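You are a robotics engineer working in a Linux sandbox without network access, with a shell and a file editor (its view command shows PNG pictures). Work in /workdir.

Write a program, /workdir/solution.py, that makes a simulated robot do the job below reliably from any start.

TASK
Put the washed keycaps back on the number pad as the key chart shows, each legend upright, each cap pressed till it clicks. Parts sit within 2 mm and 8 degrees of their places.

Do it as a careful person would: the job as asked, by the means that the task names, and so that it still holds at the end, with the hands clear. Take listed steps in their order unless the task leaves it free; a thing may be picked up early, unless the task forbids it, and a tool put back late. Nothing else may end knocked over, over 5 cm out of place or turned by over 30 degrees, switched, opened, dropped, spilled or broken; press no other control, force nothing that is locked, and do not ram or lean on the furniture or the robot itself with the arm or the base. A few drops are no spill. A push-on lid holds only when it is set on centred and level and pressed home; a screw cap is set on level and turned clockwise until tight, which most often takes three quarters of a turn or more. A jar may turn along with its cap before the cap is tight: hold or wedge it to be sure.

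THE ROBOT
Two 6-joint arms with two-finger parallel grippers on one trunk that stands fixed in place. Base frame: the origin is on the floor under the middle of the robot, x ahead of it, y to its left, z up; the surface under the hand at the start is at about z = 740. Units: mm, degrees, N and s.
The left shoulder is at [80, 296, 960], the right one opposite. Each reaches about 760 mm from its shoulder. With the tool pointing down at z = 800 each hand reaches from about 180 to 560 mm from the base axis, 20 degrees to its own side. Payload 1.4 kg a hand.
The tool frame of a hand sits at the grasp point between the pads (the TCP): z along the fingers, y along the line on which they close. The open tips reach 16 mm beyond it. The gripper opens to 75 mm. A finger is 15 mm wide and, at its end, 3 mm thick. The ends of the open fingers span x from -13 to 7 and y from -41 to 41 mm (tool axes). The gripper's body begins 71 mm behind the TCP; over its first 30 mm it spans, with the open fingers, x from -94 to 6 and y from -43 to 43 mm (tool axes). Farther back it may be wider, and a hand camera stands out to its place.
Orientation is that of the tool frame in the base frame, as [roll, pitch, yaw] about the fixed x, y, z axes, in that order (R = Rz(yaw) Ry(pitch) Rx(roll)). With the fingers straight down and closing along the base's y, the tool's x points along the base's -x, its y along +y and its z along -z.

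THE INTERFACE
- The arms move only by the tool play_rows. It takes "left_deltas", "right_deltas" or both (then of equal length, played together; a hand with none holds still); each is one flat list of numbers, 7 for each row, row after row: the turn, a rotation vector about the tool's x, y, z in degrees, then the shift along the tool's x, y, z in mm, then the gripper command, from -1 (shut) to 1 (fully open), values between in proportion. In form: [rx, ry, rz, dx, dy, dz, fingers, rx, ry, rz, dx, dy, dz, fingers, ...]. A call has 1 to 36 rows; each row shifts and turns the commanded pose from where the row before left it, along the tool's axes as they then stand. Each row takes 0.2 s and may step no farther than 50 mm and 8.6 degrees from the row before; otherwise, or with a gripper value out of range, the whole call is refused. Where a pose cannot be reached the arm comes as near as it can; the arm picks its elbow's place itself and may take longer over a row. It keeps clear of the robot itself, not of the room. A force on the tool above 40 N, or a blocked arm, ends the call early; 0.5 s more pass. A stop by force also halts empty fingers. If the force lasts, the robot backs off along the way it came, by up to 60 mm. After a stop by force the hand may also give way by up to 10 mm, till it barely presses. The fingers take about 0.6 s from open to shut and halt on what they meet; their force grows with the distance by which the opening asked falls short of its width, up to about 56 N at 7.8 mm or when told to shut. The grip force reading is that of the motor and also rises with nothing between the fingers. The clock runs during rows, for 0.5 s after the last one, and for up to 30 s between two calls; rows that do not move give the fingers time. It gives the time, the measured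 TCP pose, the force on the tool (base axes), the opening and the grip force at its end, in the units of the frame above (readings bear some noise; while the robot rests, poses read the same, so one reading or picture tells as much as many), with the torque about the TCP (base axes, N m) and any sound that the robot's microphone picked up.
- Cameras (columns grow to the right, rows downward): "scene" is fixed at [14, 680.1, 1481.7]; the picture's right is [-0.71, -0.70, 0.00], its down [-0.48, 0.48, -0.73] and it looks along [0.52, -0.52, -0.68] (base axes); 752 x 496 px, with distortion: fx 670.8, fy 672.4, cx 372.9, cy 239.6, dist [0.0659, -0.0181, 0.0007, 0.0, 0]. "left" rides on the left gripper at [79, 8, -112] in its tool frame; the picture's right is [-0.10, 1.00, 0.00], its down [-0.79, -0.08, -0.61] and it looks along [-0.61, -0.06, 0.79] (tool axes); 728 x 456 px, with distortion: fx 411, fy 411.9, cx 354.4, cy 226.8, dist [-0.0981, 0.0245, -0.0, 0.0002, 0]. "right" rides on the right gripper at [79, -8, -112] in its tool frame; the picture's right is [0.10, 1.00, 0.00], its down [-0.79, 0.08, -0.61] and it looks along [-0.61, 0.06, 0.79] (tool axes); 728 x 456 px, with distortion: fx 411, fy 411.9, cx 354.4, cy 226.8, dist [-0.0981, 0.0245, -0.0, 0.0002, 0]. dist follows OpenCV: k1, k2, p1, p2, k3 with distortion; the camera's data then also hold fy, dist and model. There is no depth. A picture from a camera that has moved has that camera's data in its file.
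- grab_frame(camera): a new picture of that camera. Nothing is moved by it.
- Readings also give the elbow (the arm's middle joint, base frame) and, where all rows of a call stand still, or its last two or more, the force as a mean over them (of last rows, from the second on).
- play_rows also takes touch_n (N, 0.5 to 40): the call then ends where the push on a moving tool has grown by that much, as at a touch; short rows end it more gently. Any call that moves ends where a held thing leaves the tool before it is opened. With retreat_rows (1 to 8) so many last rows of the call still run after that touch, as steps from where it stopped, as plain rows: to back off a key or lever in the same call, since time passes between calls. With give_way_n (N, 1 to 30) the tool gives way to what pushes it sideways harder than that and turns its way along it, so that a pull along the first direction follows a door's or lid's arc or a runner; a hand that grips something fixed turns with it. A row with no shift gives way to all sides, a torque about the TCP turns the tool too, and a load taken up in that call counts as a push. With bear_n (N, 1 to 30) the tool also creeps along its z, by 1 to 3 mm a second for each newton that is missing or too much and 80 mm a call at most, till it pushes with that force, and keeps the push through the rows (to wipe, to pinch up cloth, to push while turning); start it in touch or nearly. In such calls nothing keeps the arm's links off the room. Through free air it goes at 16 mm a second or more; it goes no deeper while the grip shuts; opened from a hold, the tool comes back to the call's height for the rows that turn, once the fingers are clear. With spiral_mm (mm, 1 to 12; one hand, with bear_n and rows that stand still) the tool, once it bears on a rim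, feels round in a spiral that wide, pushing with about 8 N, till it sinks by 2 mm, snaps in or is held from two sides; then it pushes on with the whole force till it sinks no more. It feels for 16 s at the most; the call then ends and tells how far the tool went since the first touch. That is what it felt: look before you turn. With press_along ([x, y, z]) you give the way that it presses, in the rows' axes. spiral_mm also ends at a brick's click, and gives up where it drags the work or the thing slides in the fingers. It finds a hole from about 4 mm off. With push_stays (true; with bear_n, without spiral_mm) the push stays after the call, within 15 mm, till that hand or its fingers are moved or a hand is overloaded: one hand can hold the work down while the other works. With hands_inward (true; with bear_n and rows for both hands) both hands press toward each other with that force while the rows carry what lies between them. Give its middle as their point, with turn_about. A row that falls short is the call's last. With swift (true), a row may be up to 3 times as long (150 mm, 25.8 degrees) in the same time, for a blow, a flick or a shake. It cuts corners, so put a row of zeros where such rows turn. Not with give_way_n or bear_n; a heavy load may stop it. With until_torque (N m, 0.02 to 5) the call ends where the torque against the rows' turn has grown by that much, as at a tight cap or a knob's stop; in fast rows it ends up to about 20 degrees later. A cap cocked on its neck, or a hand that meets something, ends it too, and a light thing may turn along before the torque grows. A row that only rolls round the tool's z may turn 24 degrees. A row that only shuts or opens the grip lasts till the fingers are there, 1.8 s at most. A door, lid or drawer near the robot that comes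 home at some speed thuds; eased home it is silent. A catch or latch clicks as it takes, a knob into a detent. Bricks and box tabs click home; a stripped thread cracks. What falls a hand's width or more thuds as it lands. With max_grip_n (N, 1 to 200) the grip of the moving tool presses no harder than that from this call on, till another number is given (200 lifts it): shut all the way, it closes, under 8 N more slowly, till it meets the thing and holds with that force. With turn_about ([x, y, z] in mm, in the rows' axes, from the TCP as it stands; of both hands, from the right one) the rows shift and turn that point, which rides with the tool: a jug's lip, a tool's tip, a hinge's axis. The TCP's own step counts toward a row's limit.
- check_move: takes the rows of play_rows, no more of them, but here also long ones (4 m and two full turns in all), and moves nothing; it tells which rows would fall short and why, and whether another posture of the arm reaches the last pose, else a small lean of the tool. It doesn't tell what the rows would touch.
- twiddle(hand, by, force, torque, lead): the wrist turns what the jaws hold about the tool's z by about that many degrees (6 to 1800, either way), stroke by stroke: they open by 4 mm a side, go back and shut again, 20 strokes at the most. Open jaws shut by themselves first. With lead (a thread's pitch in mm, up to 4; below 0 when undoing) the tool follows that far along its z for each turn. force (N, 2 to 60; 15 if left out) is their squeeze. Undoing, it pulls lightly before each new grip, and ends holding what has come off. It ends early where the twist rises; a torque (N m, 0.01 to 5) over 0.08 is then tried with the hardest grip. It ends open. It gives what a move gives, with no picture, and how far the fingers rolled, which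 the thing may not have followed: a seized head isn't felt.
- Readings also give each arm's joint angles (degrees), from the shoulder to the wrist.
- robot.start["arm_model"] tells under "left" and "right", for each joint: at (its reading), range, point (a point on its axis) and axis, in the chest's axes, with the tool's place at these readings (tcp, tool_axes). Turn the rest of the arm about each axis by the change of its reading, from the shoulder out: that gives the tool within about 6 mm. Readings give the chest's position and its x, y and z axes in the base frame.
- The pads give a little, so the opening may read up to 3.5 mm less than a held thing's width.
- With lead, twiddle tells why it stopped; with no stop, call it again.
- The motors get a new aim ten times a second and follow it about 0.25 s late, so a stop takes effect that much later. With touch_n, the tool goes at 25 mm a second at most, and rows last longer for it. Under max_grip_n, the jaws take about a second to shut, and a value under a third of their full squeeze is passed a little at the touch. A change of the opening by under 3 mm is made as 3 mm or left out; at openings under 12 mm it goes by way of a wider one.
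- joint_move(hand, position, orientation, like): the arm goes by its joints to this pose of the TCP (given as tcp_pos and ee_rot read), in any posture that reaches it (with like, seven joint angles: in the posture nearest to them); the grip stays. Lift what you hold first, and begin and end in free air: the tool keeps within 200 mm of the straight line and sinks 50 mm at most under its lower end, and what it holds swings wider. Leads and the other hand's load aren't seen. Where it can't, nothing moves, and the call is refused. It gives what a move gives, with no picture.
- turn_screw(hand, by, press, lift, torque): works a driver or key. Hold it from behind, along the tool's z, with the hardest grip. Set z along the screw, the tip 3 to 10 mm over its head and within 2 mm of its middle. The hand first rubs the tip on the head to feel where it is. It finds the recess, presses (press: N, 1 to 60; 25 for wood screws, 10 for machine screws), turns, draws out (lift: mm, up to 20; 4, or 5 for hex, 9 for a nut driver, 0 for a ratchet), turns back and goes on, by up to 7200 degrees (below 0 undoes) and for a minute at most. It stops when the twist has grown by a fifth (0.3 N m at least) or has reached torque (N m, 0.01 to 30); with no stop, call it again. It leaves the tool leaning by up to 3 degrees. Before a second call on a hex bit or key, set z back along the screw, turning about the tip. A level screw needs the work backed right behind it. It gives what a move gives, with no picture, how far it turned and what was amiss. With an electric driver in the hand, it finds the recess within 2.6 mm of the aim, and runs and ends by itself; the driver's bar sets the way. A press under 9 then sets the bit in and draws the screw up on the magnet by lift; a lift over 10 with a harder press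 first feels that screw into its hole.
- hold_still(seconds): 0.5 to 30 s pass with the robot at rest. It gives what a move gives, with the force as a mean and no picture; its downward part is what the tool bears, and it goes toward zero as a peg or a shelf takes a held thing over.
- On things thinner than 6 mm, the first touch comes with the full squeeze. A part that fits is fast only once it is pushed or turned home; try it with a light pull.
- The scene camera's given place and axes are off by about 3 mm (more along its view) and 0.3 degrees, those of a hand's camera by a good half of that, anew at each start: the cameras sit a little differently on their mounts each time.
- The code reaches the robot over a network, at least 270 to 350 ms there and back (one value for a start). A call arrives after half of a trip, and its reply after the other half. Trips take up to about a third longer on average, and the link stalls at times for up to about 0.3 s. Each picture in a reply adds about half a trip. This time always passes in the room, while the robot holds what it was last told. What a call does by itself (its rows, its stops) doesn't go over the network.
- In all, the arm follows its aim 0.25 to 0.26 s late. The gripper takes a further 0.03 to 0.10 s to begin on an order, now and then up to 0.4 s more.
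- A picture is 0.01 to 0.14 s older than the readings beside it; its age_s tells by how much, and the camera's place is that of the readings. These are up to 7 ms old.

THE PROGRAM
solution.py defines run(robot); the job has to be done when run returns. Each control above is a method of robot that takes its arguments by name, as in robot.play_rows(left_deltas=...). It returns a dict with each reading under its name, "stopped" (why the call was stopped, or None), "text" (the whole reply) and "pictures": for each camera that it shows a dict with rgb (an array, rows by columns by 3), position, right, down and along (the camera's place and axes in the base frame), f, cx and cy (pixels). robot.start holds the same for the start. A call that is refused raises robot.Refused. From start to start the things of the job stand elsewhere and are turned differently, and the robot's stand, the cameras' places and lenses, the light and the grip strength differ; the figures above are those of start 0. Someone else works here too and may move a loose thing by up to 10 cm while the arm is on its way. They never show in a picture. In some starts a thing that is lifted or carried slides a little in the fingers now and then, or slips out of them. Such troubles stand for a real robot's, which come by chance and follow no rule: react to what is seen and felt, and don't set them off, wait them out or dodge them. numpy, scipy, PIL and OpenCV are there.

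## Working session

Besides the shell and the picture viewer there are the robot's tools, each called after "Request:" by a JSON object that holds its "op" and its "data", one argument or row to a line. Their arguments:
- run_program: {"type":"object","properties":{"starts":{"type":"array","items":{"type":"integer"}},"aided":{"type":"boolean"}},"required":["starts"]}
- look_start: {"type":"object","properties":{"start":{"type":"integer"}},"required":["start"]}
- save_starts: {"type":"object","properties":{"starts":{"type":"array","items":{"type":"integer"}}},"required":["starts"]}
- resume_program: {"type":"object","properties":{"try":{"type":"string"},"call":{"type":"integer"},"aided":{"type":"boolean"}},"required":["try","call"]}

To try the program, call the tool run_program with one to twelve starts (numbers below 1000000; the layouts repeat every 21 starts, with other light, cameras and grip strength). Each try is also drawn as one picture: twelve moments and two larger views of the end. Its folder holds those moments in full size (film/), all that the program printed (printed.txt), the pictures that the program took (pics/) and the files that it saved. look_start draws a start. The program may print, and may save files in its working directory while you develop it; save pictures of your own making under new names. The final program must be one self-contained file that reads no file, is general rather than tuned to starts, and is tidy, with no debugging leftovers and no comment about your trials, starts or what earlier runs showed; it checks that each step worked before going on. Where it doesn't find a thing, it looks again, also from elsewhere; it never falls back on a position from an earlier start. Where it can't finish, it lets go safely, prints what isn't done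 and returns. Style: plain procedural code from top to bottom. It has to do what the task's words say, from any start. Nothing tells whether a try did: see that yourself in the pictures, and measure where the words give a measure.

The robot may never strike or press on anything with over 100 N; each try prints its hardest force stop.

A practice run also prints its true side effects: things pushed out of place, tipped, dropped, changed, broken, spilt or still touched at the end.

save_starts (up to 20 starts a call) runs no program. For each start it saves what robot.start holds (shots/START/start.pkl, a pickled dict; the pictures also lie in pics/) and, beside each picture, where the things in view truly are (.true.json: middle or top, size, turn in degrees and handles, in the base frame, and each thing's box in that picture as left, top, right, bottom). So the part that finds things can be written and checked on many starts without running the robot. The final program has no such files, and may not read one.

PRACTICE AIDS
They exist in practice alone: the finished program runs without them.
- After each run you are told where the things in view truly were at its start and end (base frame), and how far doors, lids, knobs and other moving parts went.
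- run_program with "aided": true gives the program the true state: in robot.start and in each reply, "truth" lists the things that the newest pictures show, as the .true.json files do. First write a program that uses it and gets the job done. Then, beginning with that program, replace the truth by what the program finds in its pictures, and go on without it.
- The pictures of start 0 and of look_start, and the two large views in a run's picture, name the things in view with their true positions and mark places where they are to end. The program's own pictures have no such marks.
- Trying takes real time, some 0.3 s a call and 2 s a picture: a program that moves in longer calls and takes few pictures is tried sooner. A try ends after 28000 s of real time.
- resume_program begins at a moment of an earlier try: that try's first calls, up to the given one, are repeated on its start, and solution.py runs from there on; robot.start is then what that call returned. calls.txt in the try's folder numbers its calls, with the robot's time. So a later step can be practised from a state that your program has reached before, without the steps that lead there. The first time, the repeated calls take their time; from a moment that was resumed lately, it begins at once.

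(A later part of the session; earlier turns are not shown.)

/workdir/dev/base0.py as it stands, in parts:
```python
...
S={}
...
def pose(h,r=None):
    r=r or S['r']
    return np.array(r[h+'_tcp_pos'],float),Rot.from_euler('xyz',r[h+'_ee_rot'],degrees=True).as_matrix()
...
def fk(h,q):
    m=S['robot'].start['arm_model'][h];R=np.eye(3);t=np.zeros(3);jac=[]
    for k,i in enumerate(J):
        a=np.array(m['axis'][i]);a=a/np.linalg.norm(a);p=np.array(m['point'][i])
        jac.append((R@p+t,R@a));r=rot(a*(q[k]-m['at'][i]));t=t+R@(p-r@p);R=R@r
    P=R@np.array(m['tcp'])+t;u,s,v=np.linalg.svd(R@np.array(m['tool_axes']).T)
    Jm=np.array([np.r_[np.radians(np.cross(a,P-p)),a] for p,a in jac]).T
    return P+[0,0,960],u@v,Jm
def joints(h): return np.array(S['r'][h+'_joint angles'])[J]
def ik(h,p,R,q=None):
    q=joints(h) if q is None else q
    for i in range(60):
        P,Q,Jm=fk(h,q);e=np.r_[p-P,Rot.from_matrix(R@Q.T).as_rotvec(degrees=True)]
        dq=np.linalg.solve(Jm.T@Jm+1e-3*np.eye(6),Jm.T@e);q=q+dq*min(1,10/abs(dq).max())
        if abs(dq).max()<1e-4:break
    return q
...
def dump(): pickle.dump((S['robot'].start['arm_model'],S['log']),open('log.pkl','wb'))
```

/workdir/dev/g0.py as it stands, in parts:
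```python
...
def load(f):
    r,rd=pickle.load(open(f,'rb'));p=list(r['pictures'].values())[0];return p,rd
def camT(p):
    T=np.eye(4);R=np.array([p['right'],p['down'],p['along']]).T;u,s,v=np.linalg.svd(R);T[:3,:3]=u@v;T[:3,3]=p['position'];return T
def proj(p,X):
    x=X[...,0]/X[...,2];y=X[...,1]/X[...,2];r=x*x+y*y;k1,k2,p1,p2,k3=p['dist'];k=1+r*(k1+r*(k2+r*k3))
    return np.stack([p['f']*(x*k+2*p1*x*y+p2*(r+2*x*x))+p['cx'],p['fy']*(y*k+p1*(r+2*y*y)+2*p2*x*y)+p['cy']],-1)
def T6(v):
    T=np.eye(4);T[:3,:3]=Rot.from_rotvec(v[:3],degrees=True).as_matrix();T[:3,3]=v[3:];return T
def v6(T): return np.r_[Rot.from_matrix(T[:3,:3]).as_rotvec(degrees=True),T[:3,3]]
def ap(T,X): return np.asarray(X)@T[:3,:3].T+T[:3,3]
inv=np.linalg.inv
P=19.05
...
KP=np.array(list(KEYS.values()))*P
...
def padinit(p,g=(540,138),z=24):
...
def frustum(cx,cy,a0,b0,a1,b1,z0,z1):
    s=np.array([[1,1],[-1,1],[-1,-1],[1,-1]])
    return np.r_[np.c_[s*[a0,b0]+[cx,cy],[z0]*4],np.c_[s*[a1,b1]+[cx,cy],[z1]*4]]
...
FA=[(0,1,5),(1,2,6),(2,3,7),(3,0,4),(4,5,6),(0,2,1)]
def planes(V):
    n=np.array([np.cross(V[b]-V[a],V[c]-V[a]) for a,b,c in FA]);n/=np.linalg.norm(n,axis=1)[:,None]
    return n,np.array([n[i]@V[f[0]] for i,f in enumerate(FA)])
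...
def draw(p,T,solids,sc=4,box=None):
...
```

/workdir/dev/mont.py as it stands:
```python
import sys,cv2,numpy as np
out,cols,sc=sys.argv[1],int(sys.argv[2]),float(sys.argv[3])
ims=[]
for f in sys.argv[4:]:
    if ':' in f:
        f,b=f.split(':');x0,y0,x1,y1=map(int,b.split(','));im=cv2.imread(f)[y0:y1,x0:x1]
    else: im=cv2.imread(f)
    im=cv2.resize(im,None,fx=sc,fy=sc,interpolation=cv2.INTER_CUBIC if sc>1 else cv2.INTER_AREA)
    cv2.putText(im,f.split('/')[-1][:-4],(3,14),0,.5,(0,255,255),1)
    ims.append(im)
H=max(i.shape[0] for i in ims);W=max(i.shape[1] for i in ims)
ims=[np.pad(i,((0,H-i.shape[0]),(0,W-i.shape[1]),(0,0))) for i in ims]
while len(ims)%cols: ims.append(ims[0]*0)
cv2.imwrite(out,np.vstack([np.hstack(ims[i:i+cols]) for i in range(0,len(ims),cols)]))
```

```bash
cd /workdir; cat > dev/a1.py <<'E'
from g0 import *
import base0 as B, types
am,log=pickle.load(open('runs/004_start0/log.pkl','rb'))
B.S['robot']=types.SimpleNamespace(start={'arm_model':am})
np.set_printoptions(precision=2,suppress=True,linewidth=200,formatter={'float':lambda x:'%6.2f'%x})
q0=None
for d in log:
    if d['tag'] not in('','ramp','view'):continue
    h=d['h'];B.S['r']=d['r'];q=B.joints(h);p,R=B.pose(h);qc=B.ik(h,*d['cmd']);qm=B.ik(h,p,R)
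    if q0 is None:q0=qc
    print(d['tag'][:1],'%5.2f'%(qc-q0)[0],'q-qc',qm-qc,'fk',B.fk(h,q)[0]-p,d['r'][h+'_force'])
E
python3 dev/a1.py
```

```text
  0.00 q-qc [ -0.42  -0.92   0.62  -0.58  -0.73  -0.55] fk [ -0.16   0.18  -0.39] [-9.0, 4.6, -1.0]
r  0.25 q-qc [ -0.34  -0.97  -0.26  -0.18  -0.40  -0.39] fk [  0.11   0.34  -0.09] [2.7, 0.5, 1.1]
r  0.50 q-qc [ -0.47  -1.26  -0.12  -0.37  -0.76  -0.82] fk [ -0.14  -0.10  -0.02] [-0.6, 1.3, 1.9]
r  0.75 q-qc [ -0.38  -1.45   0.11  -0.74  -0.49  -0.53] fk [  0.36   0.36  -0.03] [2.1, 0.0, 3.1]
r  1.00 q-qc [ -0.40  -1.67   0.05  -0.93  -0.65  -0.56] fk [  0.09  -0.25   0.16] [-1.4, 0.7, 2.3]
r  1.25 q-qc [ -0.36  -1.37  -0.19  -0.49  -0.51  -0.39] fk [ -0.15  -0.25   0.09] [-3.6, 3.1, 0.9]
r  1.50 q-qc [ -0.47  -1.41   0.07  -0.70  -0.79  -0.79] fk [ -0.22   0.05  -0.07] [0.5, 0.7, 2.1]
r  1.75 q-qc [ -0.46  -1.15  -0.11  -0.48  -0.69  -0.47] fk [  0.01  -0.28   0.28] [0.1, 0.9, 2.1]
r  2.00 q-qc [ -0.34  -1.45  -0.08  -0.85  -0.50  -0.65] fk [ -0.17   0.15  -0.52] [1.1, 0.6, 2.0]
r  1.75 q-qc [ -0.11  -1.15   0.16  -0.20  -0.14  -0.29] fk [  0.28  -0.20   0.10] [-7.1, 3.4, 1.0]
r  1.50 q-qc [  0.02  -0.93   0.44   0.14   0.14   0.06] fk [ -0.33  -0.09  -0.37] [-10.1, 3.7, 0.0]
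r  1.25 q-qc [  0.08  -0.85   0.53   0.32   0.28   0.33] fk [  0.33  -0.14   0.06] [-10.1, 3.2, -0.5]
r  1.00 q-qc [  0.29  -0.48   0.44   0.23   0.58   0.55] fk [ -0.07   0.19  -0.33] [-1.6, 0.1, 0.6]
r  0.75 q-qc [  0.47  -0.28   0.24   0.55   0.38   0.52] fk [ -0.11  -0.23   0.22] [-2.8, -0.2, -0.4]
r  0.50 q-qc [  0.53  -0.03   0.50   0.53   0.65   0.50] fk [ -0.03  -0.14  -0.15] [-5.6, 1.3, -0.6]
r  0.25 q-qc [  0.48   0.18   0.74   0.46   0.55   0.74] fk [ -0.18  -0.09   0.32] [-2.7, 0.7, -1.0]
r -0.00 q-qc [  0.38   0.36   0.45   0.42   0.46   0.33] fk [ -0.21  -0.46  -0.02] [1.8, -1.3, -0.1]
r -0.25 q-qc [  0.43   0.58   0.60   0.64   0.37   0.50] fk [  0.21   0.24  -0.21] [-0.9, -1.0, -1.5]
r -0.50 q-qc [  0.45   0.93   0.57   0.46   0.46   0.71] fk [ -0.11   0.42   0.15] [0.4, -0.6, -1.2]
r -0.75 q-qc [  0.34   1.05   0.46   0.46   0.41   0.49] fk [ -0.10  -0.45   0.45] [-4.3, 0.7, -2.2]
r -1.00 q-qc [  0.38   1.16   0.68   0.58   0.44   0.45] fk [  0.39   0.08   0.14] [-3.1, -0.1, -2.0]
r -1.25 q-qc [  0.51   1.47   0.71   0.76   0.65   0.38] fk [ -0.51   0.32  -0.37] [-2.6, 1.0, -2.7]
r -1.50 q-qc [  0.45   1.65   0.79   0.84   0.67   0.74] fk [  0.09  -0.04   0.03] [-2.0, -0.3, -2.0]
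r -1.75 q-qc [  0.42   1.86   0.03   1.14   0.33   0.38] fk [  0.28   0.13   0.43] [0.6, -1.3, -2.6]
r -2.00 q-qc [  0.36   1.91   0.22   0.51   0.32   0.59] fk [  0.30  -0.03   0.31] [9.0, -3.4, -0.9]
r -1.75 q-qc [  0.15   1.17   0.21  -0.44  -0.05   0.01] fk [  0.01  -0.18   0.17] [7.8, -2.3, -0.1]
r -1.50 q-qc [  0.10   1.10  -0.25  -0.62  -0.24  -0.26] fk [  0.14   0.37  -0.17] [9.4, -3.5, 0.0]
r -1.25 q-qc [ -0.10   0.79  -0.19  -0.84  -0.62  -0.56] fk [ -0.16   0.14  -0.13] [9.9, -2.6, 1.6]
r -1.00 q-qc [ -0.29   0.46  -0.19  -0.94  -0.92  -0.95] fk [  0.18  -0.32  -0.14] [5.7, -1.3, 1.3]
r -0.75 q-qc [ -0.47   0.43  -0.50  -0.51  -0.73  -0.62] fk [  0.34   0.09   0.09] [5.1, -0.4, 0.6]
r -0.50 q-qc [ -0.44   0.20  -0.46  -0.68  -0.76  -0.50] fk [ -0.11   0.18   0.19] [5.6, -1.0, 0.9]
r -0.25 q-qc [ -0.39  -0.10  -0.50  -0.64  -0.62  -0.46] fk [ -0.44  -0.41  -0.53] [5.3, -1.1, 1.1]
r -0.00 q-qc [ -0.27  -0.29   0.27  -0.67  -0.47  -0.50] fk [ -0.40  -0.05  -0.38] [-0.7, 0.9, -0.3]
v -0.13 q-qc [ -0.17  -1.15   0.59  -0.33   0.40  -0.88] fk [ -0.47  -0.23   0.07] [-9.6, 3.3, -0.3]
v -1.90 q-qc [  0.50   1.16  -0.28   0.24   0.51   0.78] fk [ -0.29  -0.29  -0.01] [9.0, -3.5, 0.5]
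v -1.02 q-qc [ -0.12   1.51  -0.06  -0.71  -0.54   0.58] fk [  0.12   0.19   0.01] [10.9, -4.1, -1.9]
v -3.91 q-qc [ -0.44   2.12  -0.59   0.99   0.24  -0.97] fk [  0.25   0.08  -0.05] [14.4, -3.0, -0.8]
v  0.84 q-qc [ -0.27   1.65  -0.45   0.84  -0.58   0.96] fk [ -0.15   0.23   0.20] [8.1, -2.5, -2.0]
v  6.84 q-qc [ -0.17  -1.72   1.35  -0.97  -0.94  -0.74] fk [  0.10   0.04  -0.14] [-9.5, 4.9, -0.1]
v -3.67 q-qc [  0.34   1.69  -0.91   0.99   0.58   0.99] fk [ -0.13   0.40  -0.56] [7.9, -2.5, -2.2]
v  3.69 q-qc [ -0.32   1.65  -0.81   0.75  -0.92  -1.14] fk [  0.01  -0.63   0.02] [7.0, -1.9, -2.6]
v  5.37 q-qc [ -0.52   1.39  -0.63   1.33  -1.13  -0.04] fk [  0.24   0.07   0.11] [5.5, -2.1, -2.8]
v  1.51 q-qc [  0.46  -1.33   0.95  -0.83   0.46   0.16] fk [  0.12   0.02  -0.22] [-8.7, 2.6, 1.2]
v  3.46 q-qc [ -0.49   1.31  -0.64  -0.38   0.20  -0.59] fk [  0.07   0.16   0.22] [7.0, -1.9, -0.1]
v -0.60 q-qc [  1.23 -21.99  39.98 -27.52   1.77   1.86] fk [ -0.01   0.08  -0.08] [-10.9, 3.7, -2.6]
v -3.91 q-qc [  0.42  -5.67  11.01  -8.91   1.15  -0.10] fk [ -0.38  -0.16  -0.15] [8.7, -1.2, -1.3]
```

```bash
cd /workdir; cat > dev/g2.py <<'E'
from g0 import *
am,log=pickle.load(open('runs/004_start0/log.pkl','rb'))
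L=[d for d in log if d['tag']=='view']+[log[0]]
pics=[d['pic'] for d in L]
names=['hc','px','py','hb','ht','hh','sx','sy','sh','cl','cw','ch']
g=np.array([16.5,48.4,38.8,7,5.5,5,2.6,3.5,3,2,.6,3.5])
def solids(g):
    hc,px,py,hb,ht,hh,sx,sy,sh,cl,cw,ch=g
    S=[frustum(0,0,px,py,px,py,hc-.01,hc)]
    for x,y in KP:
        S+=[frustum(x,y,hb,hb,ht,ht,hc,hc+hh),frustum(x,y,sx,sy,sx,sy,hc+hh,hc+hh+sh),frustum(x,y,cl,cw,cl,cw,hc+hh+sh,hc+hh+sh+ch),frustum(x,y,cw,cl,cw,cl,hc+hh+sh,hc+hh+sh+ch)]
    return S
def render(p,T,S,lab,u):
    K=np.array([[p['f'],0,p['cx']],[0,p['fy'],p['cy']],[0,0,1]])
    n=cv2.undistortPoints(u[:,None],K,p['dist'])[:,0];Ti=inv(T);d=np.c_[n,np.ones(len(n))]@Ti[:3,:3].T;e=Ti[:3,3]
    return d,e
def labels(p,T,S,sc=4):
    # painter's algorithm, face labels
    Ti=inv(T);e=Ti[:3,3];im=np.zeros((456*sc,728*sc),'u1')
    order=[0]+[1+4*k+j for k in np.argsort(-np.linalg.norm(KP-e[:2],axis=1)) for j in range(4)]
    for i in order:
        V=S[i];n,d=planes(V)
        kind=0 if i==0 else 1+min((i-1)%4,2)
        for f,Q in enumerate([(0,1,5,4),(1,2,6,5),(2,3,7,6),(3,0,4,7),(4,5,6,7)]):
            if n[f]@e>d[f]:
                W=V[list(Q)]
                if i==0: W=np.vstack([W[k]+(W[(k+1)%4]-W[k])*np.linspace(0,1,9)[:,None] for k in range(4)])
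                u=(proj(p,ap(T,W))+.5)*sc-.5
                cv2.fillPoly(im,[(u*16).round().astype('i4')],1+kind*5+f,shift=4)
    return im
if __name__=='__main__':
    Ts=[]
    for p in pics:
        T,e=padinit(p,z=25.5);print(e,v6(camT(p)@T));Ts.append(T)
    pickle.dump(Ts,open('dev/Ts.pkl','wb'))
    ims=[draw(pics[i],Ts[i],solids(g),3) for i in (3,7)]
    H=max(i.shape[0] for i in ims)
    cv2.imwrite('dev/v.png',np.hstack([np.pad(i,((0,H-i.shape[0]),(0,0),(0,0))) for i in ims]))
E
python3 dev/g2.py
```

```text
0.17409407274534855 [ -4.24  -2.55   3.32 527.85 140.16 735.88]
0.12732638124512952 [ -4.01  -2.63   3.49 531.48 139.57 738.29]
0.24601125381668076 [ -3.53  -3.07   3.27 528.91 138.16 738.75]
0.28825407946968973 [ -2.92   2.19   4.16 501.92 145.85 720.17]
0.3353491838860717 [ -4.88  -3.18   2.55 529.45 137.85 742.86]
0.27291375233514503 [ -5.37  -2.95   2.88 527.37 135.17 736.69]
0.24699978949291915 [ -4.78  -2.83   2.74 530.61 140.37 745.52]
1.6007222091427906 [ -5.15  -1.42   2.28 525.64 138.55 745.88]
1.0292779929508875 [ -3.38  -0.07   1.82 526.98 138.36 746.48]
0.34899140263951517 [ -3.82  -2.3    4.11 525.21 144.48 737.71]
0.18151557990565148 [ -4.38  -2.19   3.93 527.56 136.64 740.04]
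0.1387738089993905 [ -3.54  -0.52   4.31 526.26 138.41 737.64]
0.12818351515617601 [ -5.11  -2.04   3.37 525.25 140.65 742.94]
0.11907895562568882 [ -4.4   -2.08   2.93 530.34 136.11 737.83]
```

View /workdir/dev/v.png

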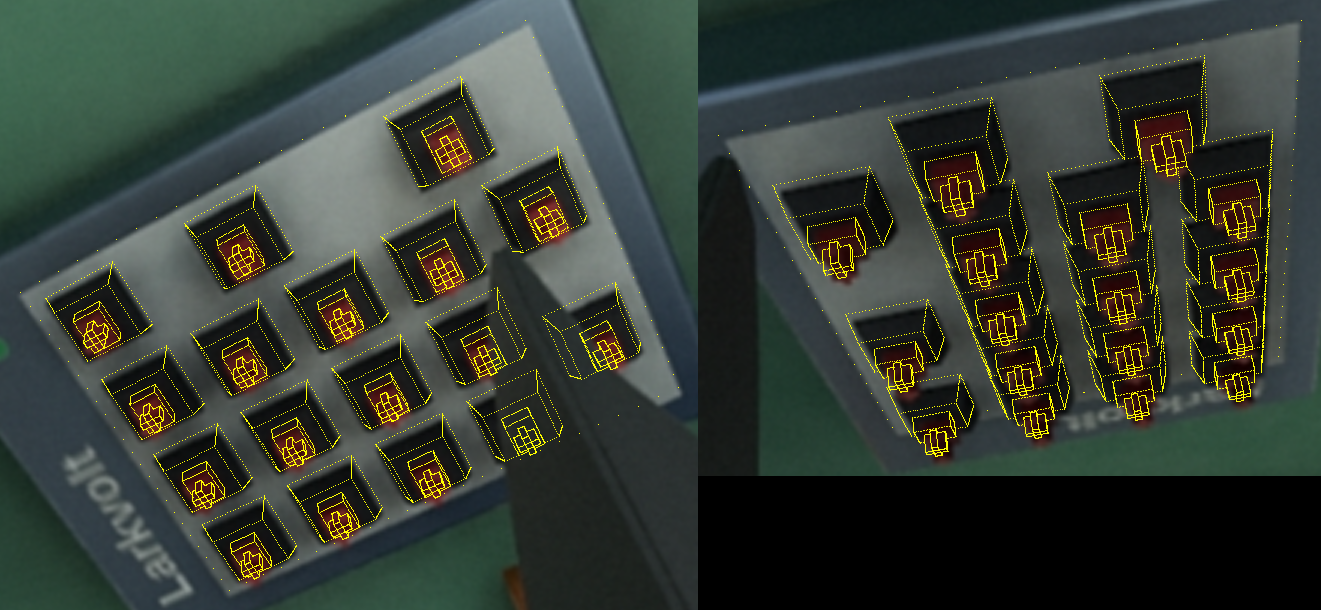

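```bash
cd /workdir; cat > dev/ex.py <<'E'
import sys,pickle,cv2,os
d=sys.argv[1];am,log=pickle.load(open(d+'/log.pkl','rb'));os.makedirs(d+'/x',exist_ok=True)
for i,e in enumerate(log):
    if 'pic' in e: cv2.imwrite(f"{d}/x/{i:03d}{e['tag']}.png",e['pic']['rgb'][:,:,::-1])
E
python3 dev/ex.py runs/004_start0; cd runs/004_start0/x; ls | tail -9; python3 - <<'E'
import cv2,numpy as np,glob
for f in glob.glob('*fing.png')+glob.glob('*side.png'):
    im=cv2.imread(f);cv2.imwrite('g'+f,(255*(im/255)**.55).astype('u1'))
E
python3 ../../../dev/mont.py ../../../dev/v.png 2 1 g052side.png g053side.png g046fing.png g050fing.png
```

```text
045view.png
046fing.png
047fing.png
048fing.png
049fing.png
050fing.png
051fing.png
052side.png
053side.png
```

View /workdir/dev/v.png

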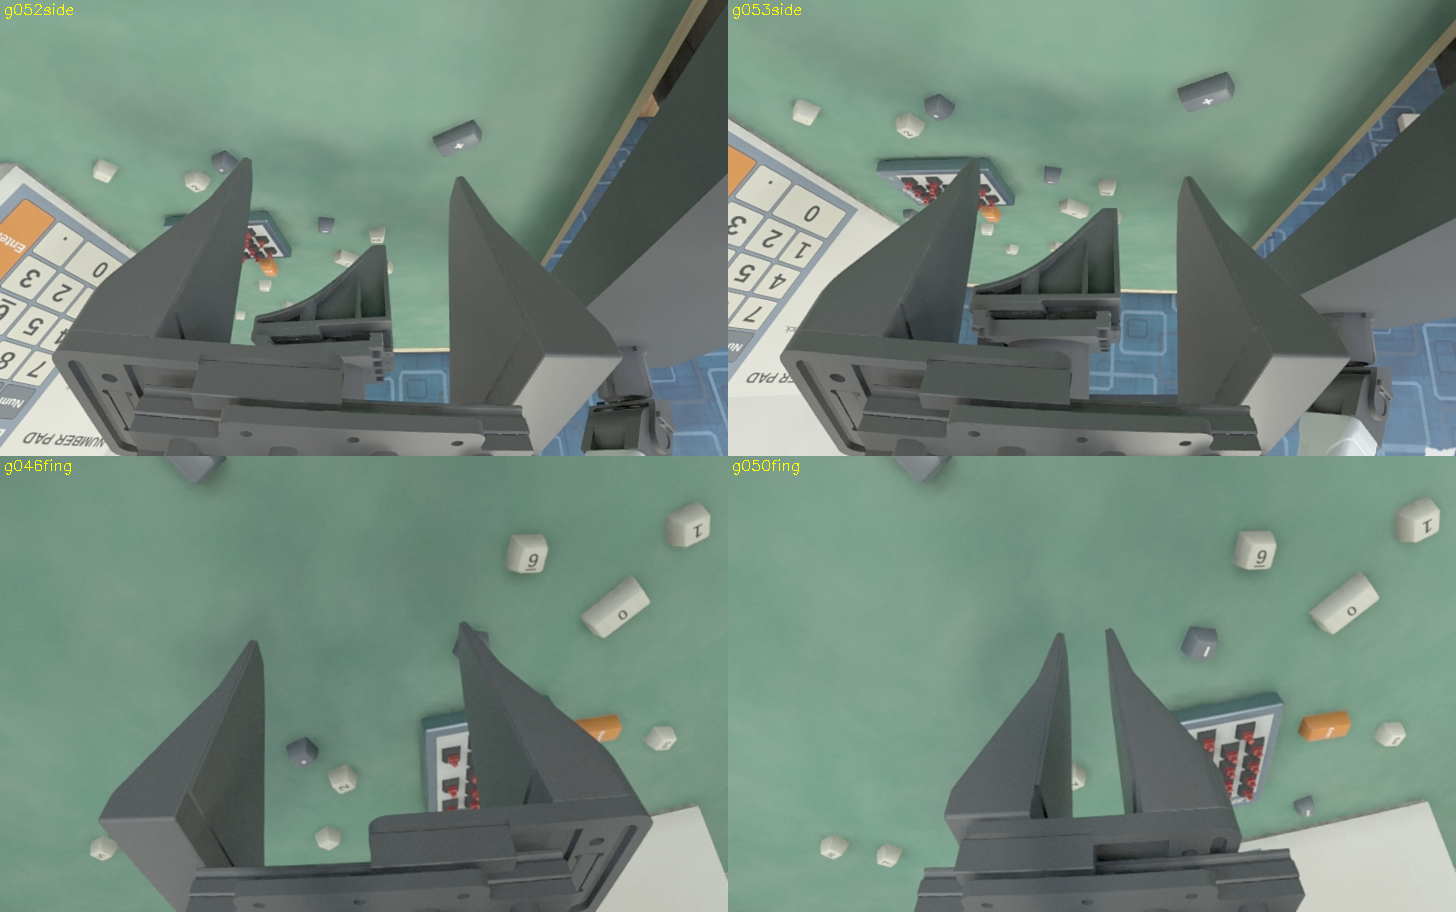

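```bash
cd /workdir/runs/004_start0/x; python3 - <<'E'
import cv2,numpy as np
def z(f,x0,y0,w,h,s):
    im=cv2.resize(cv2.imread(f)[y0:y0+h,x0:x0+w],None,fx=s,fy=s,interpolation=cv2.INTER_CUBIC)
    for x in range((x0+9)//10*10,x0+w,10):
        cv2.line(im,(int((x-x0+.5)*s),0),(int((x-x0+.5)*s),6),(0,255,255));cv2.putText(im,str(x),(int((x-x0+.5)*s)-12,18),0,.35,(0,255,255))
    for y in range((y0+9)//10*10,y0+h,10):
        cv2.line(im,(0,int((y-y0+.5)*s)),(6,int((y-y0+.5)*s)),(0,255,255));cv2.putText(im,str(y),(8,int((y-y0+.5)*s)+4),0,.35,(0,255,255))
    return im
cv2.imwrite('/workdir/dev/v.png',np.hstack([z('g053side.png',320,200,80,90,6),z('g046fing.png',215,175,60,90,6),z('g050fing.png',310,160,100,90,6)]))
E
```

```text
(no output)
```

View /workdir/dev/v.png

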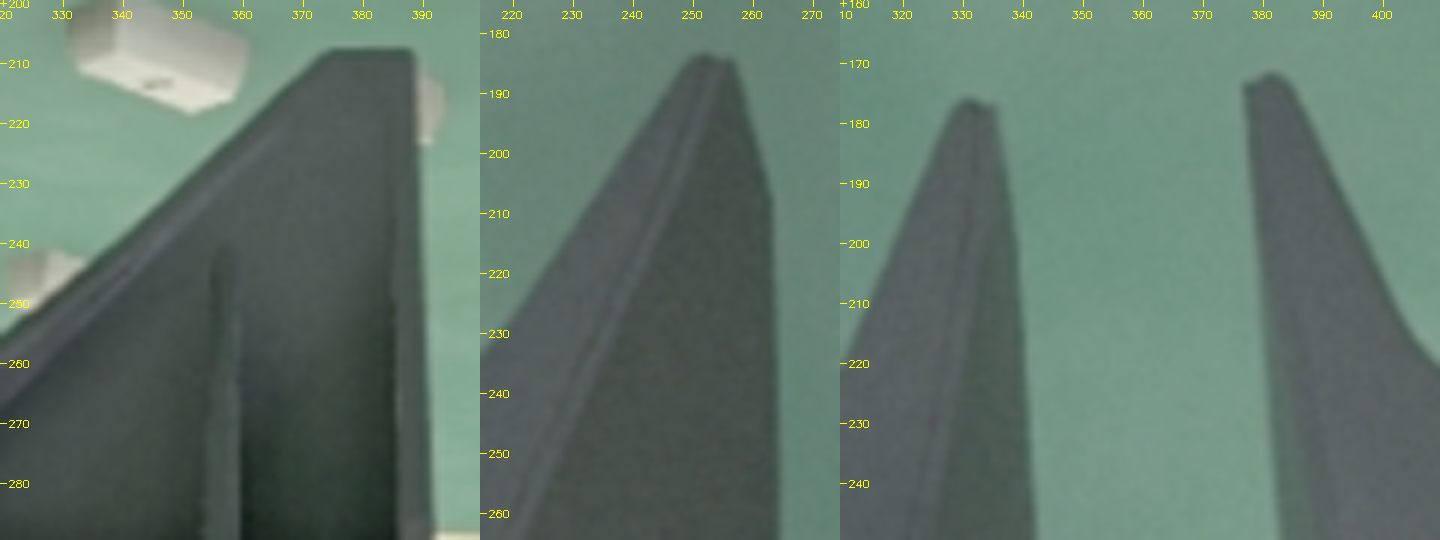

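```bash
cd /workdir; cat > dev/f1.py <<'E'
from g0 import *
am,log=pickle.load(open('runs/004_start0/log.pkl','rb'))
def toolT(r,h):
    T=np.eye(4);T[:3,:3]=Rot.from_euler('xyz',r[h+'_ee_rot'],degrees=True).as_matrix();T[:3,3]=r[h+'_tcp_pos'];return T
for h in('left','right'):
    M=[v6(inv(toolT(d['r'],h))@camT(d['pic'])) for d in log if d['h']==h];print(np.mean(M,0),np.std(M,0))
    print(T6(np.mean(M,0)).round(4).tolist())
M=T6(np.mean([v6(inv(toolT(d['r'],'left'))@camT(d['pic'])) for d in log if d['h']=='left'],0));p=log[0]['pic']
def tri(obs):
    r=least_squares(lambda X:np.concatenate([proj(p,ap(inv(M),X+[0,y,0]))-u for y,u in obs]),[0,0,15.]);return r.x,np.abs(r.fun).max()
print(tri([(-37.5,(256.5,184.3)),(-7.45,(335.3,177)),(7.45,(376.8,173.3))]))
print('outer tip',tri([(-37.5,(249,185)),(-7.45,(328.5,177.2))]))
print('far corner',tri([(-37.5,(263.2,207)),(-7.45,(339,199))]))
print('outer base',tri([(-37.5,(100,364)),(-7.45,(945-728,817-456))]))
print('outer bend',tri([(-37.5,(113,337)),(-7.45,(950-728,791-456))]))
print('outer kink',tri([(-37.5,(218,232)),(-7.45,(1035-728,682-456))]))
print('inner base',tri([(-37.5,(174,364)),(-7.45,(1030-728,817-456))]))
E
python3 dev/f1.py
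```

```text
[ -28.43  -31.43   91.78   79.01    6.93 -112.19] [0.16 0.22 0.13 0.41 0.39 0.63]
[[-0.0981, -0.7867, -0.6095, 79.014], [0.9952, -0.0772, -0.0605, 6.928], [0.0005, -0.6125, 0.7904, -112.1947], [0.0, 0.0, 0.0, 1.0]]
[ -31.09  -28.43   80.24   76.92  -10.38 -109.72] [0.16 0.73 0.11 0.98 0.77 1.41]
[[0.1081, -0.7765, -0.6208, 76.9239], [0.9941, 0.0885, 0.0623, -10.3842], [0.0066, -0.6238, 0.7815, -109.7236], [0.0, 0.0, 0.0, 1.0]]
(array([ 2.13, -0.1 , 18.19]), np.float64(0.6314444600558318))
outer tip (array([ 2.33, -2.8 , 17.9 ]), np.float64(0.35728732651142536))
far corner (array([-8.94, -0.32, 19.6 ]), np.float64(0.8296505517263313))
outer base (array([  0.82, -25.42, -57.39]), np.float64(0.3223206179081899))
outer bend (array([ -0.64, -26.93, -48.43]), np.float64(1.302414519092963))
outer kink (array([-0.36, -8.98, -6.62]), np.float64(0.5213573294999208))
inner base (array([  2.11,  -4.92, -59.08]), np.float64(1.0907971028152588))
```

```bash
cd /workdir; cat > dev/e0.py <<'E'
from g0 import *
from scipy.ndimage import gaussian_filter1d
ED=np.array(ED);FA=np.array(FA)
COL=np.array([(62,108,78),(60,74,92),(130,138,132),(22,26,28),(125,35,35),(135,138,115),(45,54,62),(160,85,25),(38,42,40)],float)
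TABLE,CASE,PLATE,BLACK,RED,LIGHT,DARK,ORANGE,FINGER=range(9)
def planes_all(V):
    n=np.cross(V[:,FA[:,1]]-V[:,FA[:,0]],V[:,FA[:,2]]-V[:,FA[:,0]]);n/=np.linalg.norm(n,axis=2)[...,None]
    d=(n*V[:,FA[:,0]]).sum(2)
    s=np.sign(d-(n*V.mean(1)[:,None]).sum(2));return n*s[...,None],d*s
def cast(V,D):
    n,d=planes_all(V);near=np.full(len(D),1e9);hit=np.full(len(D),-1);face=np.zeros(len(D),int)
    u=D[:,:2]/D[:,2:];w=V[...,:2]/np.maximum(V[...,2:],1)
    for i in range(len(V)):
        k=np.nonzero(((u>=w[i].min(0))&(u<=w[i].max(0))).all(1))[0]
        b=D[k]@n[i].T;t=d[i]/np.where(abs(b)<1e-9,1e-9,b)
        lo=np.where(b<0,t,0);f=lo.argmax(1);lo=lo.max(1);hi=np.where(b>=0,t,1e9).min(1)
        m=(lo<hi)&(lo<near[k]);near[k[m]]=lo[m];hit[k[m]]=i;face[k[m]]=f[m]
    return near,hit,face
def samples(p,V,mat,own,step=3.,inner=False):
    A=V[own][:,ED[:,0]].reshape(-1,3);B=V[own][:,ED[:,1]].reshape(-1,3)
    ok=(A[:,2]>20)&(B[:,2]>20)
    L=np.linalg.norm(A[:,:2]/A[:,2:]-B[:,:2]/B[:,2:],axis=1)*p['f']*ok
    n=np.clip((L-2)//step,0,150).astype(int);e=np.repeat(np.arange(len(A)),n)
    t=(np.arange(len(e))-np.repeat(np.cumsum(n)-n,n)+1)/(n[e]+1)
    X=A[e]+(B[e]-A[e])*t[:,None];D=X/X[:,2:]
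    tg=(B/B[:,2:]-A/A[:,2:])[e];tg/=np.linalg.norm(tg,axis=1)[:,None];N=np.c_[-tg[:,1],tg[:,0],tg[:,2]]
    u=proj(p,X);H,W=p['rgb'].shape[:2]
    ok=(u>4).all(1)&(u<[W-5,H-5]).all(1)&(abs(D[:,:2])<1.2).all(1)
    e,t,X,D,N=e[ok],t[ok],X[ok],D[ok],N[ok]
    near,hit,face=cast(V,np.vstack([D+N*o/p['f'] for o in(0,.3,-.3,1.6,-1.6)]))
    near=near.reshape(5,-1);hit=hit.reshape(5,-1);face=face.reshape(5,-1);m=np.r_[mat,TABLE][hit]
    ok=(near[0]>X[:,2]-.3)&(m[1]==m[3])&(m[2]==m[4])
    dc=COL[m[1]]-COL[m[2]];dif=m[1]!=m[2]
    if inner:
        top=(hit[1]==hit[2])&((face[1]==4)!=(face[2]==4))&(m[1]>=LIGHT)&(m[1]<=ORANGE)
        dc[top]=(COL[m[1]]*.3*np.where(face[1]==4,1,-1)[:,None])[top];dif|=top
    ok&=dif
    return e[ok],t[ok],X[ok],N[ok],dc[ok],m[1][ok],m[2][ok]
def measure(p,X,N,dc,R):
    u=proj(p,X);n=proj(p,X+N*.01)-u;n/=np.linalg.norm(n,axis=1)[:,None]
    s=np.arange(-R-2,R+2.01,.25);P=(u[:,None]+n[:,None]*s[:,None]).astype('f4')
    im=p.setdefault('f32',p['rgb'].astype('f4'))
    v=cv2.remap(im,P[...,0],P[...,1],cv2.INTER_CUBIC,borderMode=cv2.BORDER_REPLICATE)
    g=gaussian_filter1d(np.einsum('nsc,nc->ns',v,dc/np.linalg.norm(dc,axis=1)[:,None]),2.5,axis=1,order=1)*4
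    k=8+(g[:,8:-8]*np.exp(-.5*(s[8:-8]/(1.5*R))**2)).argmax(1);i=np.arange(len(k))
    for _ in range(2): k=np.clip(k+np.where(g[i,k+1]>g[i,k],1,np.where(g[i,k-1]>g[i,k],-1,0)),2,len(s)-3)
    a,b,c=g[i,k-1],g[i,k],g[i,k+1]
    off=s[k]+.25*np.clip(.5*(a-c)/np.minimum(a-2*b+c,-1e-6),-1,1)
    ok=(b>2.5)&(b>=a)&(b>=c)
    return u+n*off[:,None],n,ok,b
def fit(p,T,body,mat,others=None,omat=None,Rs=(6,4,2,2),sig=(5,5,5,10,10,10),T0=None,inner=False,own=None):
    T0=T if T0 is None else T0;Wp=np.diag(1/np.array(sig,float)**2)
    own=np.arange(len(body)) if own is None else own
    for R in Rs:
        V=ap(T,body);M=mat
        if others is not None:V=np.concatenate([V,others]);M=np.r_[mat,omat]
        e,t,X,N,dc,ma,mb=samples(p,V,M,own,inner=inner)
        if len(X)<8:return T,None,0
        q,n,ok,st=measure(p,X,N,dc,R);Y=ap(inv(T),X)
        for it in range(4):
            u=proj(p,ap(T,Y));r=((q-u)*n).sum(1)
            Jm=np.stack([((proj(p,ap(T@T6(d*.01),Y))-u)*n).sum(1)*100 for d in np.eye(6)],1)
            w=ok*np.minimum(st/10,1)/(1+(r/(R/4))**2)
            H=Jm.T@(Jm*w[:,None])+Wp
            T=T@T6(np.linalg.solve(H,Jm.T@(w*r)+Wp@v6(inv(T)@T0)))
    fit.last=(e,t,Y,q,n,ok,r,ma,mb,st)
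    return T,H,float((ok&(abs(r)<.8)).mean())
def finger(w,M,G=(2.1,-9,18.3,2.8,9,-6.6,27,-52)):
    xa,xb,zt,t0,t1,z1,t2,z2=G;out=[]
    for s in(-1,1):
        def ring(x0,x1,th,z):return [(x0,s*w/2,z),(x1,s*w/2,z),(x1,s*(w/2+th),z),(x0,s*(w/2+th),z)]
        out+=[ring(xa,xb-22,t1,z1)+ring(xa,xb,t0,zt),ring(xa,xb-62,t2,z2)+ring(xa,xb-22,t1,z1)]
    out.append(frustum(-46,0,48,w/2+27,48,w/2+27,-80,-54))
    return ap(inv(M),np.array(out,float))
def show(p,sc=4,box=None,pts=None):
    e,t,Y,q,n,ok,r,ma,mb,st=fit.last
    im=cv2.resize(p['rgb'][:,:,::-1],None,fx=sc,fy=sc,interpolation=cv2.INTER_CUBIC)
    u=((q-n*r[:,None]+.5)*sc-.5).round().astype(int)
    for a,o,rr in zip(u,ok,r): cv2.circle(im,tuple(a),1,(0,255,255) if o and abs(rr)<.8 else (255,0,255),-1)
    lo=(u.min(0)-30).clip(0);hi=u.max(0)+30;return im[lo[1]:hi[1],lo[0]:hi[0]]
def hcat(ims):
    H=max(i.shape[0] for i in ims);return np.hstack([np.pad(i,((0,H-i.shape[0]),(0,4),(0,0))) for i in ims])
def vcat(ims):
    W=max(i.shape[1] for i in ims);return np.vstack([np.pad(i,((0,4),(0,W-i.shape[1]),(0,0))) for i in ims])
def toolT(r,h):
    T=np.eye(4);T[:3,:3]=Rot.from_euler('xyz',r[h+'_ee_rot'],degrees=True).as_matrix();T[:3,3]=r[h+'_tcp_pos'];return T
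E
cat > dev/g3.py <<'E'
from e0 import *
import time
for h in('left','right'):
    Ms=[]
    for s in range(20):
        d=pickle.load(open(f'shots/{s}/start.pkl','rb'));Ms.append(v6(inv(toolT(d,h))@camT(d['pictures'][h])))
    print(h,np.mean(Ms,0),np.std(Ms,0))
    if h=='left':M=T6(np.mean(Ms,0))
am,log=pickle.load(open('runs/004_start0/log.pkl','rb'))
L=[d for d in log if d['tag']=='view']+[log[0]]
Ts=pickle.load(open('dev/Ts.pkl','rb'))
names='hp px py hb ht hh sx sy sh cl cw ch c0 c1 cy hc'.split()
g=np.array([16.5,48.4,38.8,7,5.5,5,2.6,3.5,3,2,.6,3.5,-56,68,46,16.4])
def padm(g):
    hp,px,py,hb,ht,hh,sx,sy,sh,cl,cw,ch,c0,c1,cy,hc=g;hp=16.5
    S=[frustum((c0+c1)/2,0,(c1-c0)/2,cy,(c1-c0)/2,cy,2,hc),frustum(0,0,px,py,px,py,hp-.02,hp)];m=[CASE,PLATE]
    for x,y in KP:
        S+=[frustum(x,y,hb,hb,ht,ht,hp,hp+hh),frustum(x,y,sx,sy,sx,sy,hp+hh,hp+hh+sh),frustum(x,y,cl,cw,cl,cw,hp+hh+sh,hp+hh+sh+ch),frustum(x,y,cw,cl,cw,cl,hp+hh+sh,hp+hh+sh+ch)];m+=[BLACK,RED,RED,RED]
    return np.array(S),np.array(m)
for rnd in range(4):
    obs=[]
    for i,d in enumerate(L):
        B,m=padm(g);F=finger(75,M)
        Ts[i],H,sc=fit(d['pic'],Ts[i],B,m,F,[FINGER]*5,Rs=(4,3,2,2) if rnd==0 else (2,))
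        e,t,Y,q,n,ok,r,ma,mb,st=fit.last;k=ok&(ma!=FINGER)&(mb!=FINGER)&(e>=4);obs.append((e[k],t[k],q[k],n[k]))
        if rnd==3:print(i,round(sc,2),len(e),v6(camT(d['pic'])@Ts[i]))
        if i==7:v7=show(d['pic'],3)
        if i==3:v3=show(d['pic'],3)
    def res(x):
        B,m=padm(x[:16]);A=B[:,ED[:,0]].reshape(-1,3);Bb=B[:,ED[:,1]].reshape(-1,3);out=[(x[:16]-g)*.1]
        for i,(e,t,q,n) in enumerate(obs):
            out.append(((proj(L[i]['pic'],ap(Ts[i]@T6(x[16+6*i:22+6*i]),A[e]+(Bb[e]-A[e])*t[:,None]))-q)*n).sum(1))
        return np.concatenate(out)
    r=least_squares(res,np.r_[g,np.zeros(6*len(L))],loss='cauchy',f_scale=.4,max_nfev=6)
    g=r.x[:16];g[15]=min(g[15],16.45);Ts=[T@T6(r.x[16+6*i:22+6*i]) for i,T in enumerate(Ts)]
    print(dict(zip(names,g.round(2).tolist())),np.median(abs(r.fun)))
cv2.imwrite('dev/v.png',hcat([v3,v7]))
pickle.dump((g,Ts),open('dev/pad.pkl','wb'))
E
time python3 dev/g3.py
```

```text
left [ -28.46  -31.36   91.76   79.      8.   -112.05] [0.05 0.05 0.05 0.63 0.67 0.2 ]
right [ -30.59  -27.72   81.1    78.98   -8.01 -111.81] [0.05 0.06 0.05 0.74 0.62 0.25]
{'hp': 16.5, 'px': 48.61, 'py': 39.04, 'hb': 6.95, 'ht': 5.36, 'hh': 4.69, 'sx': 2.56, 'sy': 3.35, 'sh': 3.4, 'cl': 1.91, 'cw': 0.6, 'ch': 5.51, 'c0': -56.7, 'c1': 67.31, 'cy': 46.17, 'hc': 15.65} 0.11586977121802976
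{'hp': 16.5, 'px': 48.62, 'py': 39.05, 'hb': 6.96, 'ht': 5.34, 'hh': 4.66, 'sx': 2.6, 'sy': 3.35, 'sh': 3.4, 'cl': 1.94, 'cw': 0.42, 'ch': 4.48, 'c0': -56.74, 'c1': 67.28, 'cy': 46.13, 'hc': 15.66} 0.11042741593650546
{'hp': 16.5, 'px': 48.62, 'py': 39.05, 'hb': 6.96, 'ht': 5.32, 'hh': 4.67, 'sx': 2.6, 'sy': 3.35, 'sh': 3.38, 'cl': 1.96, 'cw': 0.51, 'ch': 4.29, 'c0': -56.73, 'c1': 67.27, 'cy': 46.13, 'hc': 15.65} 0.10995725816368115
0 0.84 971 [ -4.46  -2.12   3.39 527.47 140.23 737.98]
1 0.83 1106 [ -4.35  -2.5    3.49 531.55 139.71 739.97]
2 0.76 1008 [ -3.83  -2.16   3.3  528.74 138.43 740.47]
3 0.89 1054 [ -2.82   2.35   3.94 502.09 146.39 721.56]
4 0.9 1444 [ -5.13  -2.74   2.6  529.88 137.93 743.7 ]
5 0.9 1103 [ -5.67  -2.48   2.76 527.49 135.43 738.  ]
6 0.81 1217 [ -4.99  -2.62   2.79 531.24 140.32 746.53]
7 0.79 914 [ -5.35  -2.57   2.76 528.57 138.95 745.54]
8 0.78 838 [ -5.66  -2.56   1.95 528.15 137.84 748.28]
9 0.86 808 [ -4.38  -1.96   4.19 526.04 144.46 738.08]
10 0.77 651 [ -4.36  -1.99   3.98 528.07 136.87 741.14]
11 0.81 805 [ -3.9   -1.65   4.34 527.87 138.42 738.03]
12 0.85 805 [ -4.4   -1.97   3.47 525.34 141.37 744.41]
13 0.84 1129 [ -4.48  -2.3    2.98 530.84 136.3  739.25]
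{'hp': 16.5, 'px': 48.62, 'py': 39.05, 'hb': 6.96, 'ht': 5.32, 'hh': 4.67, 'sx': 2.61, 'sy': 3.35, 'sh': 3.37, 'cl': 1.95, 'cw': 0.52, 'ch': 4.28, 'c0': -56.74, 'c1': 67.27, 'cy': 46.13, 'hc': 15.65} 0.11014237241514274
real	0m13.827s
user	0m16.703s
sys	0m0.584s
```

View /workdir/dev/v.png

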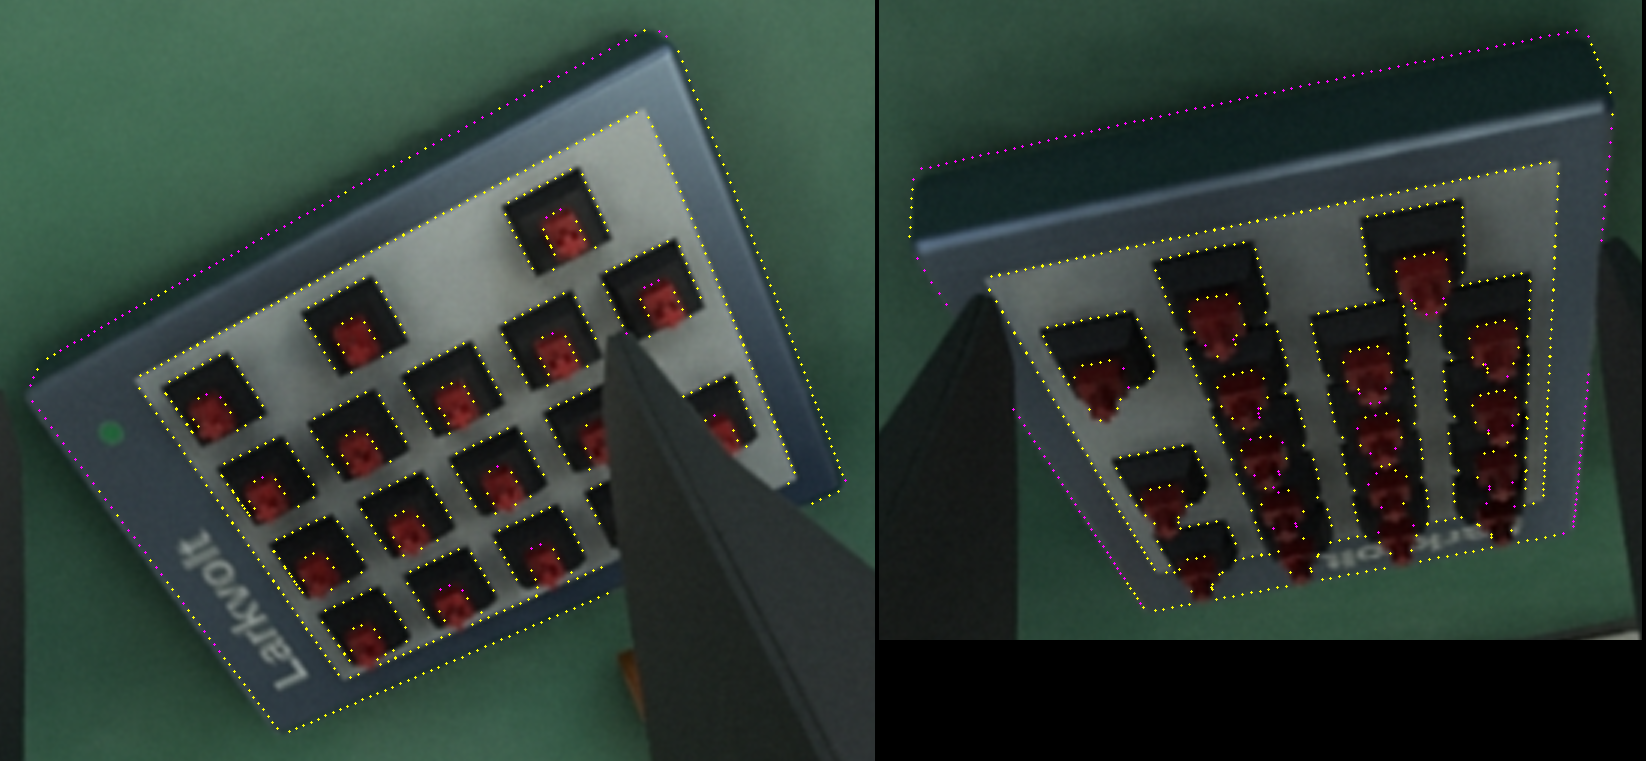

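```bash
cd /workdir; cat >> dev/e0.py <<'E'
MN={'left':T6(np.array([-28.46,-31.36,91.76,79,8,-112.])),'right':T6(np.array([-30.59,-27.72,81.1,79,-8,-112.]))}
def padm(hp=16.5):
    px,py,hb,ht,hh,sx,sy,sh,cl,cw,ch,c0,c1,cy,hc=48.62,39.05,6.96,5.32,4.67,2.6,3.35,3.37,1.95,.55,4.25,-56.74,67.27,46.13,hp-.8
    S=[frustum((c0+c1)/2,0,(c1-c0)/2,cy,(c1-c0)/2,cy,2,hc),frustum(0,0,px,py,px,py,hp-.02,hp)];m=[CASE,PLATE]
    for x,y in KP:
        S+=[frustum(x,y,hb,hb,ht,ht,hp,hp+hh),frustum(x,y,sx,sy,sx,sy,hp+hh,hp+hh+sh),frustum(x,y,cl,cw,cl,cw,hp+hh+sh,hp+hh+sh+ch),frustum(x,y,cw,cl,cw,cl,hp+hh+sh,hp+hh+sh+ch)];m+=[BLACK,RED,RED,RED]
    return np.array(S),np.array(m)
NAME={'num lock':'num','slash':'/','star':'*','minus':'-','plus':'+','enter':'enter','decimal point':'.',**{'digit '+w:str(i) for i,w in enumerate('zero one two three four five six seven eight nine'.split())}}
def kname(n):return NAME[n[:-7]]
def capmat(k):return ORANGE if k=='enter' else DARK if k in('num','/','*','-','+') else LIGHT
def truth(s):
    import json
    th={}
    for c in ['scene','left','right']:
        for t in json.load(open(f'shots/{s}/pics/000_{c}.true.json'))['things']: th[kname(t['name'])]=t
    return th
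E
cat > dev/g4.py <<'E'
from e0 import *
am,log=pickle.load(open('runs/004_start0/log.pkl','rb'))
L=[d for d in log if d['tag']=='view']+[log[0]]
g,Ts=pickle.load(open('dev/pad.pkl','rb'))
th=truth(0);F=finger(75,MN['left'])
# unknown: pad x,y,yaw,z in the world; cap shape; each cap's own x,y,yaw
def capm(k,c):
    ex=P/2*(k in('+','enter'));ey=P/2*(k=='0')
    return frustum(0,0,c[0]+ex,c[0]+ey,c[1]+ex,c[1]+ey,0,c[2])[None]
c=np.array([9,6.75,12]);W=np.array([0,0,0,540,140,740.])
ks=list(th);cp={k:np.array([0,0,th[k]['yaw']-90,*th[k]['centre'][:2],740.]) for k in ks}
# rough pad place from blobs
def ray(p,T,u,z):
    K=np.array([[p['f'],0,p['cx']],[0,p['fy'],p['cy']],[0,0,1]]);n=cv2.undistortPoints(np.array(u,float)[None,None],K,p['dist'])[0,0];Ti=inv(T);d=Ti[:3,:3]@np.r_[n,1];return Ti[:3,3]+d*(z-Ti[2,3])/d[2]
p=L[13]['pic'];im=p['rgb'].astype(float);m=(im[...,0]>1.6*im[...,1])&(im[...,1]>im[...,2]*1.6)&(im[...,0]>70)
u=np.argwhere(m).mean(0)[::-1];W[3:5]=np.array(th['enter']['centre'][:2])-ray(p,Ts[13],u,6)[:2];print(W)
for rnd in range(4):
    obs=[];vs=[]
    for i,d in enumerate(L):
        for k in ks:
            T=Ts[i]@inv(T6(W))@T6(cp[k])
            if T[2,3]>300 or T[2,3]<40:continue
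            T,H,sc=fit(d['pic'],T,capm(k,c),[capmat(k)],F,[FINGER]*5,Rs=(6,4,2) if rnd<2 else (2,),sig=(.3,.3,3,3,3,.3))
            if sc<.7 or len(fit.last[0])<20:continue
            e,t,Y,q,n,ok,r,ma,mb,st=fit.last;kk=ok&(ma!=FINGER)&(mb!=FINGER);obs.append((i,k,e[kk],t[kk],q[kk],n[kk]));vs.append(show(d['pic'],3))
    def res(x):
        out=[];cc=x[:3];Wv=np.r_[0,0,x[3:7]];dd=x[7:].reshape(-1,3)
        for j,k in enumerate(ks): out.append((dd[j]-[th[k]['yaw']-90,*th[k]['centre'][:2]])*1.)
        for i,k,e,t,q,n in obs:
            B=capm(k,cc);A=B[0,ED[e,0]];Bb=B[0,ED[e,1]]
            out.append(((proj(L[i]['pic'],ap(Ts[i]@inv(T6(Wv))@T6(np.r_[0,0,dd[ks.index(k)],740]),A+(Bb-A)*t[:,None]))-q)*n).sum(1))
        return np.concatenate(out)
    r=least_squares(res,np.r_[c,W[2:],np.ravel([cp[k][2:5] for k in ks])],loss='soft_l1',f_scale=.4,max_nfev=8)
    c=r.x[:3];W[2:]=r.x[3:7]
    for j,k in enumerate(ks):cp[k][2:5]=r.x[7+3*j:10+3*j]
    print(len(obs),c,W,np.median(abs(r.fun)))
print(r.fun[:48].reshape(-1,3).T)
cv2.imwrite('dev/v.png',vcat([hcat(vs[i:i+7]) for i in range(0,21,7)]))
pickle.dump(W,open('dev/W.pkl','wb'))
E
time python3 dev/g4.py
```

```text
[  0.     0.     0.   464.64 197.16 740.  ]
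0 [ 9.    6.75 12.  ] [  0.     0.     0.   464.64 197.16 740.  ] 0.0
0 [ 9.    6.75 12.  ] [  0.     0.     0.   464.64 197.16 740.  ] 0.0
0 [ 9.    6.75 12.  ] [  0.     0.     0.   464.64 197.16 740.  ] 0.0
0 [ 9.    6.75 12.  ] [  0.     0.     0.   464.64 197.16 740.  ] 0.0
[[0. 0. 0. 0. 0. 0. 0. 0. 0. 0. 0. 0. 0. 0. 0. 0.]
 [0. 0. 0. 0. 0. 0. 0. 0. 0. 0. 0. 0. 0. 0. 0. 0.]
 [0. 0. 0. 0. 0. 0. 0. 0. 0. 0. 0. 0. 0. 0. 0. 0.]]Traceback (most recent call last):
  File "/workdir/dev/g4.py", line 38, in <module>
    cv2.imwrite('dev/v.png',vcat([hcat(vs[i:i+7]) for i in range(0,21,7)]))
                                  ~~~~^^^^^^^^^^^
  File "/workdir/dev/e0.py", line 82, in hcat
    H=max(i.shape[0] for i in ims);return np.hstack([np.pad(i,((0,H-i.shape[0]),(0,4),(0,0))) for i in ims])
ValueError: max() iterable argument is empty

real	0m2.314s
user	0m2.312s
sys	0m0.125s
```

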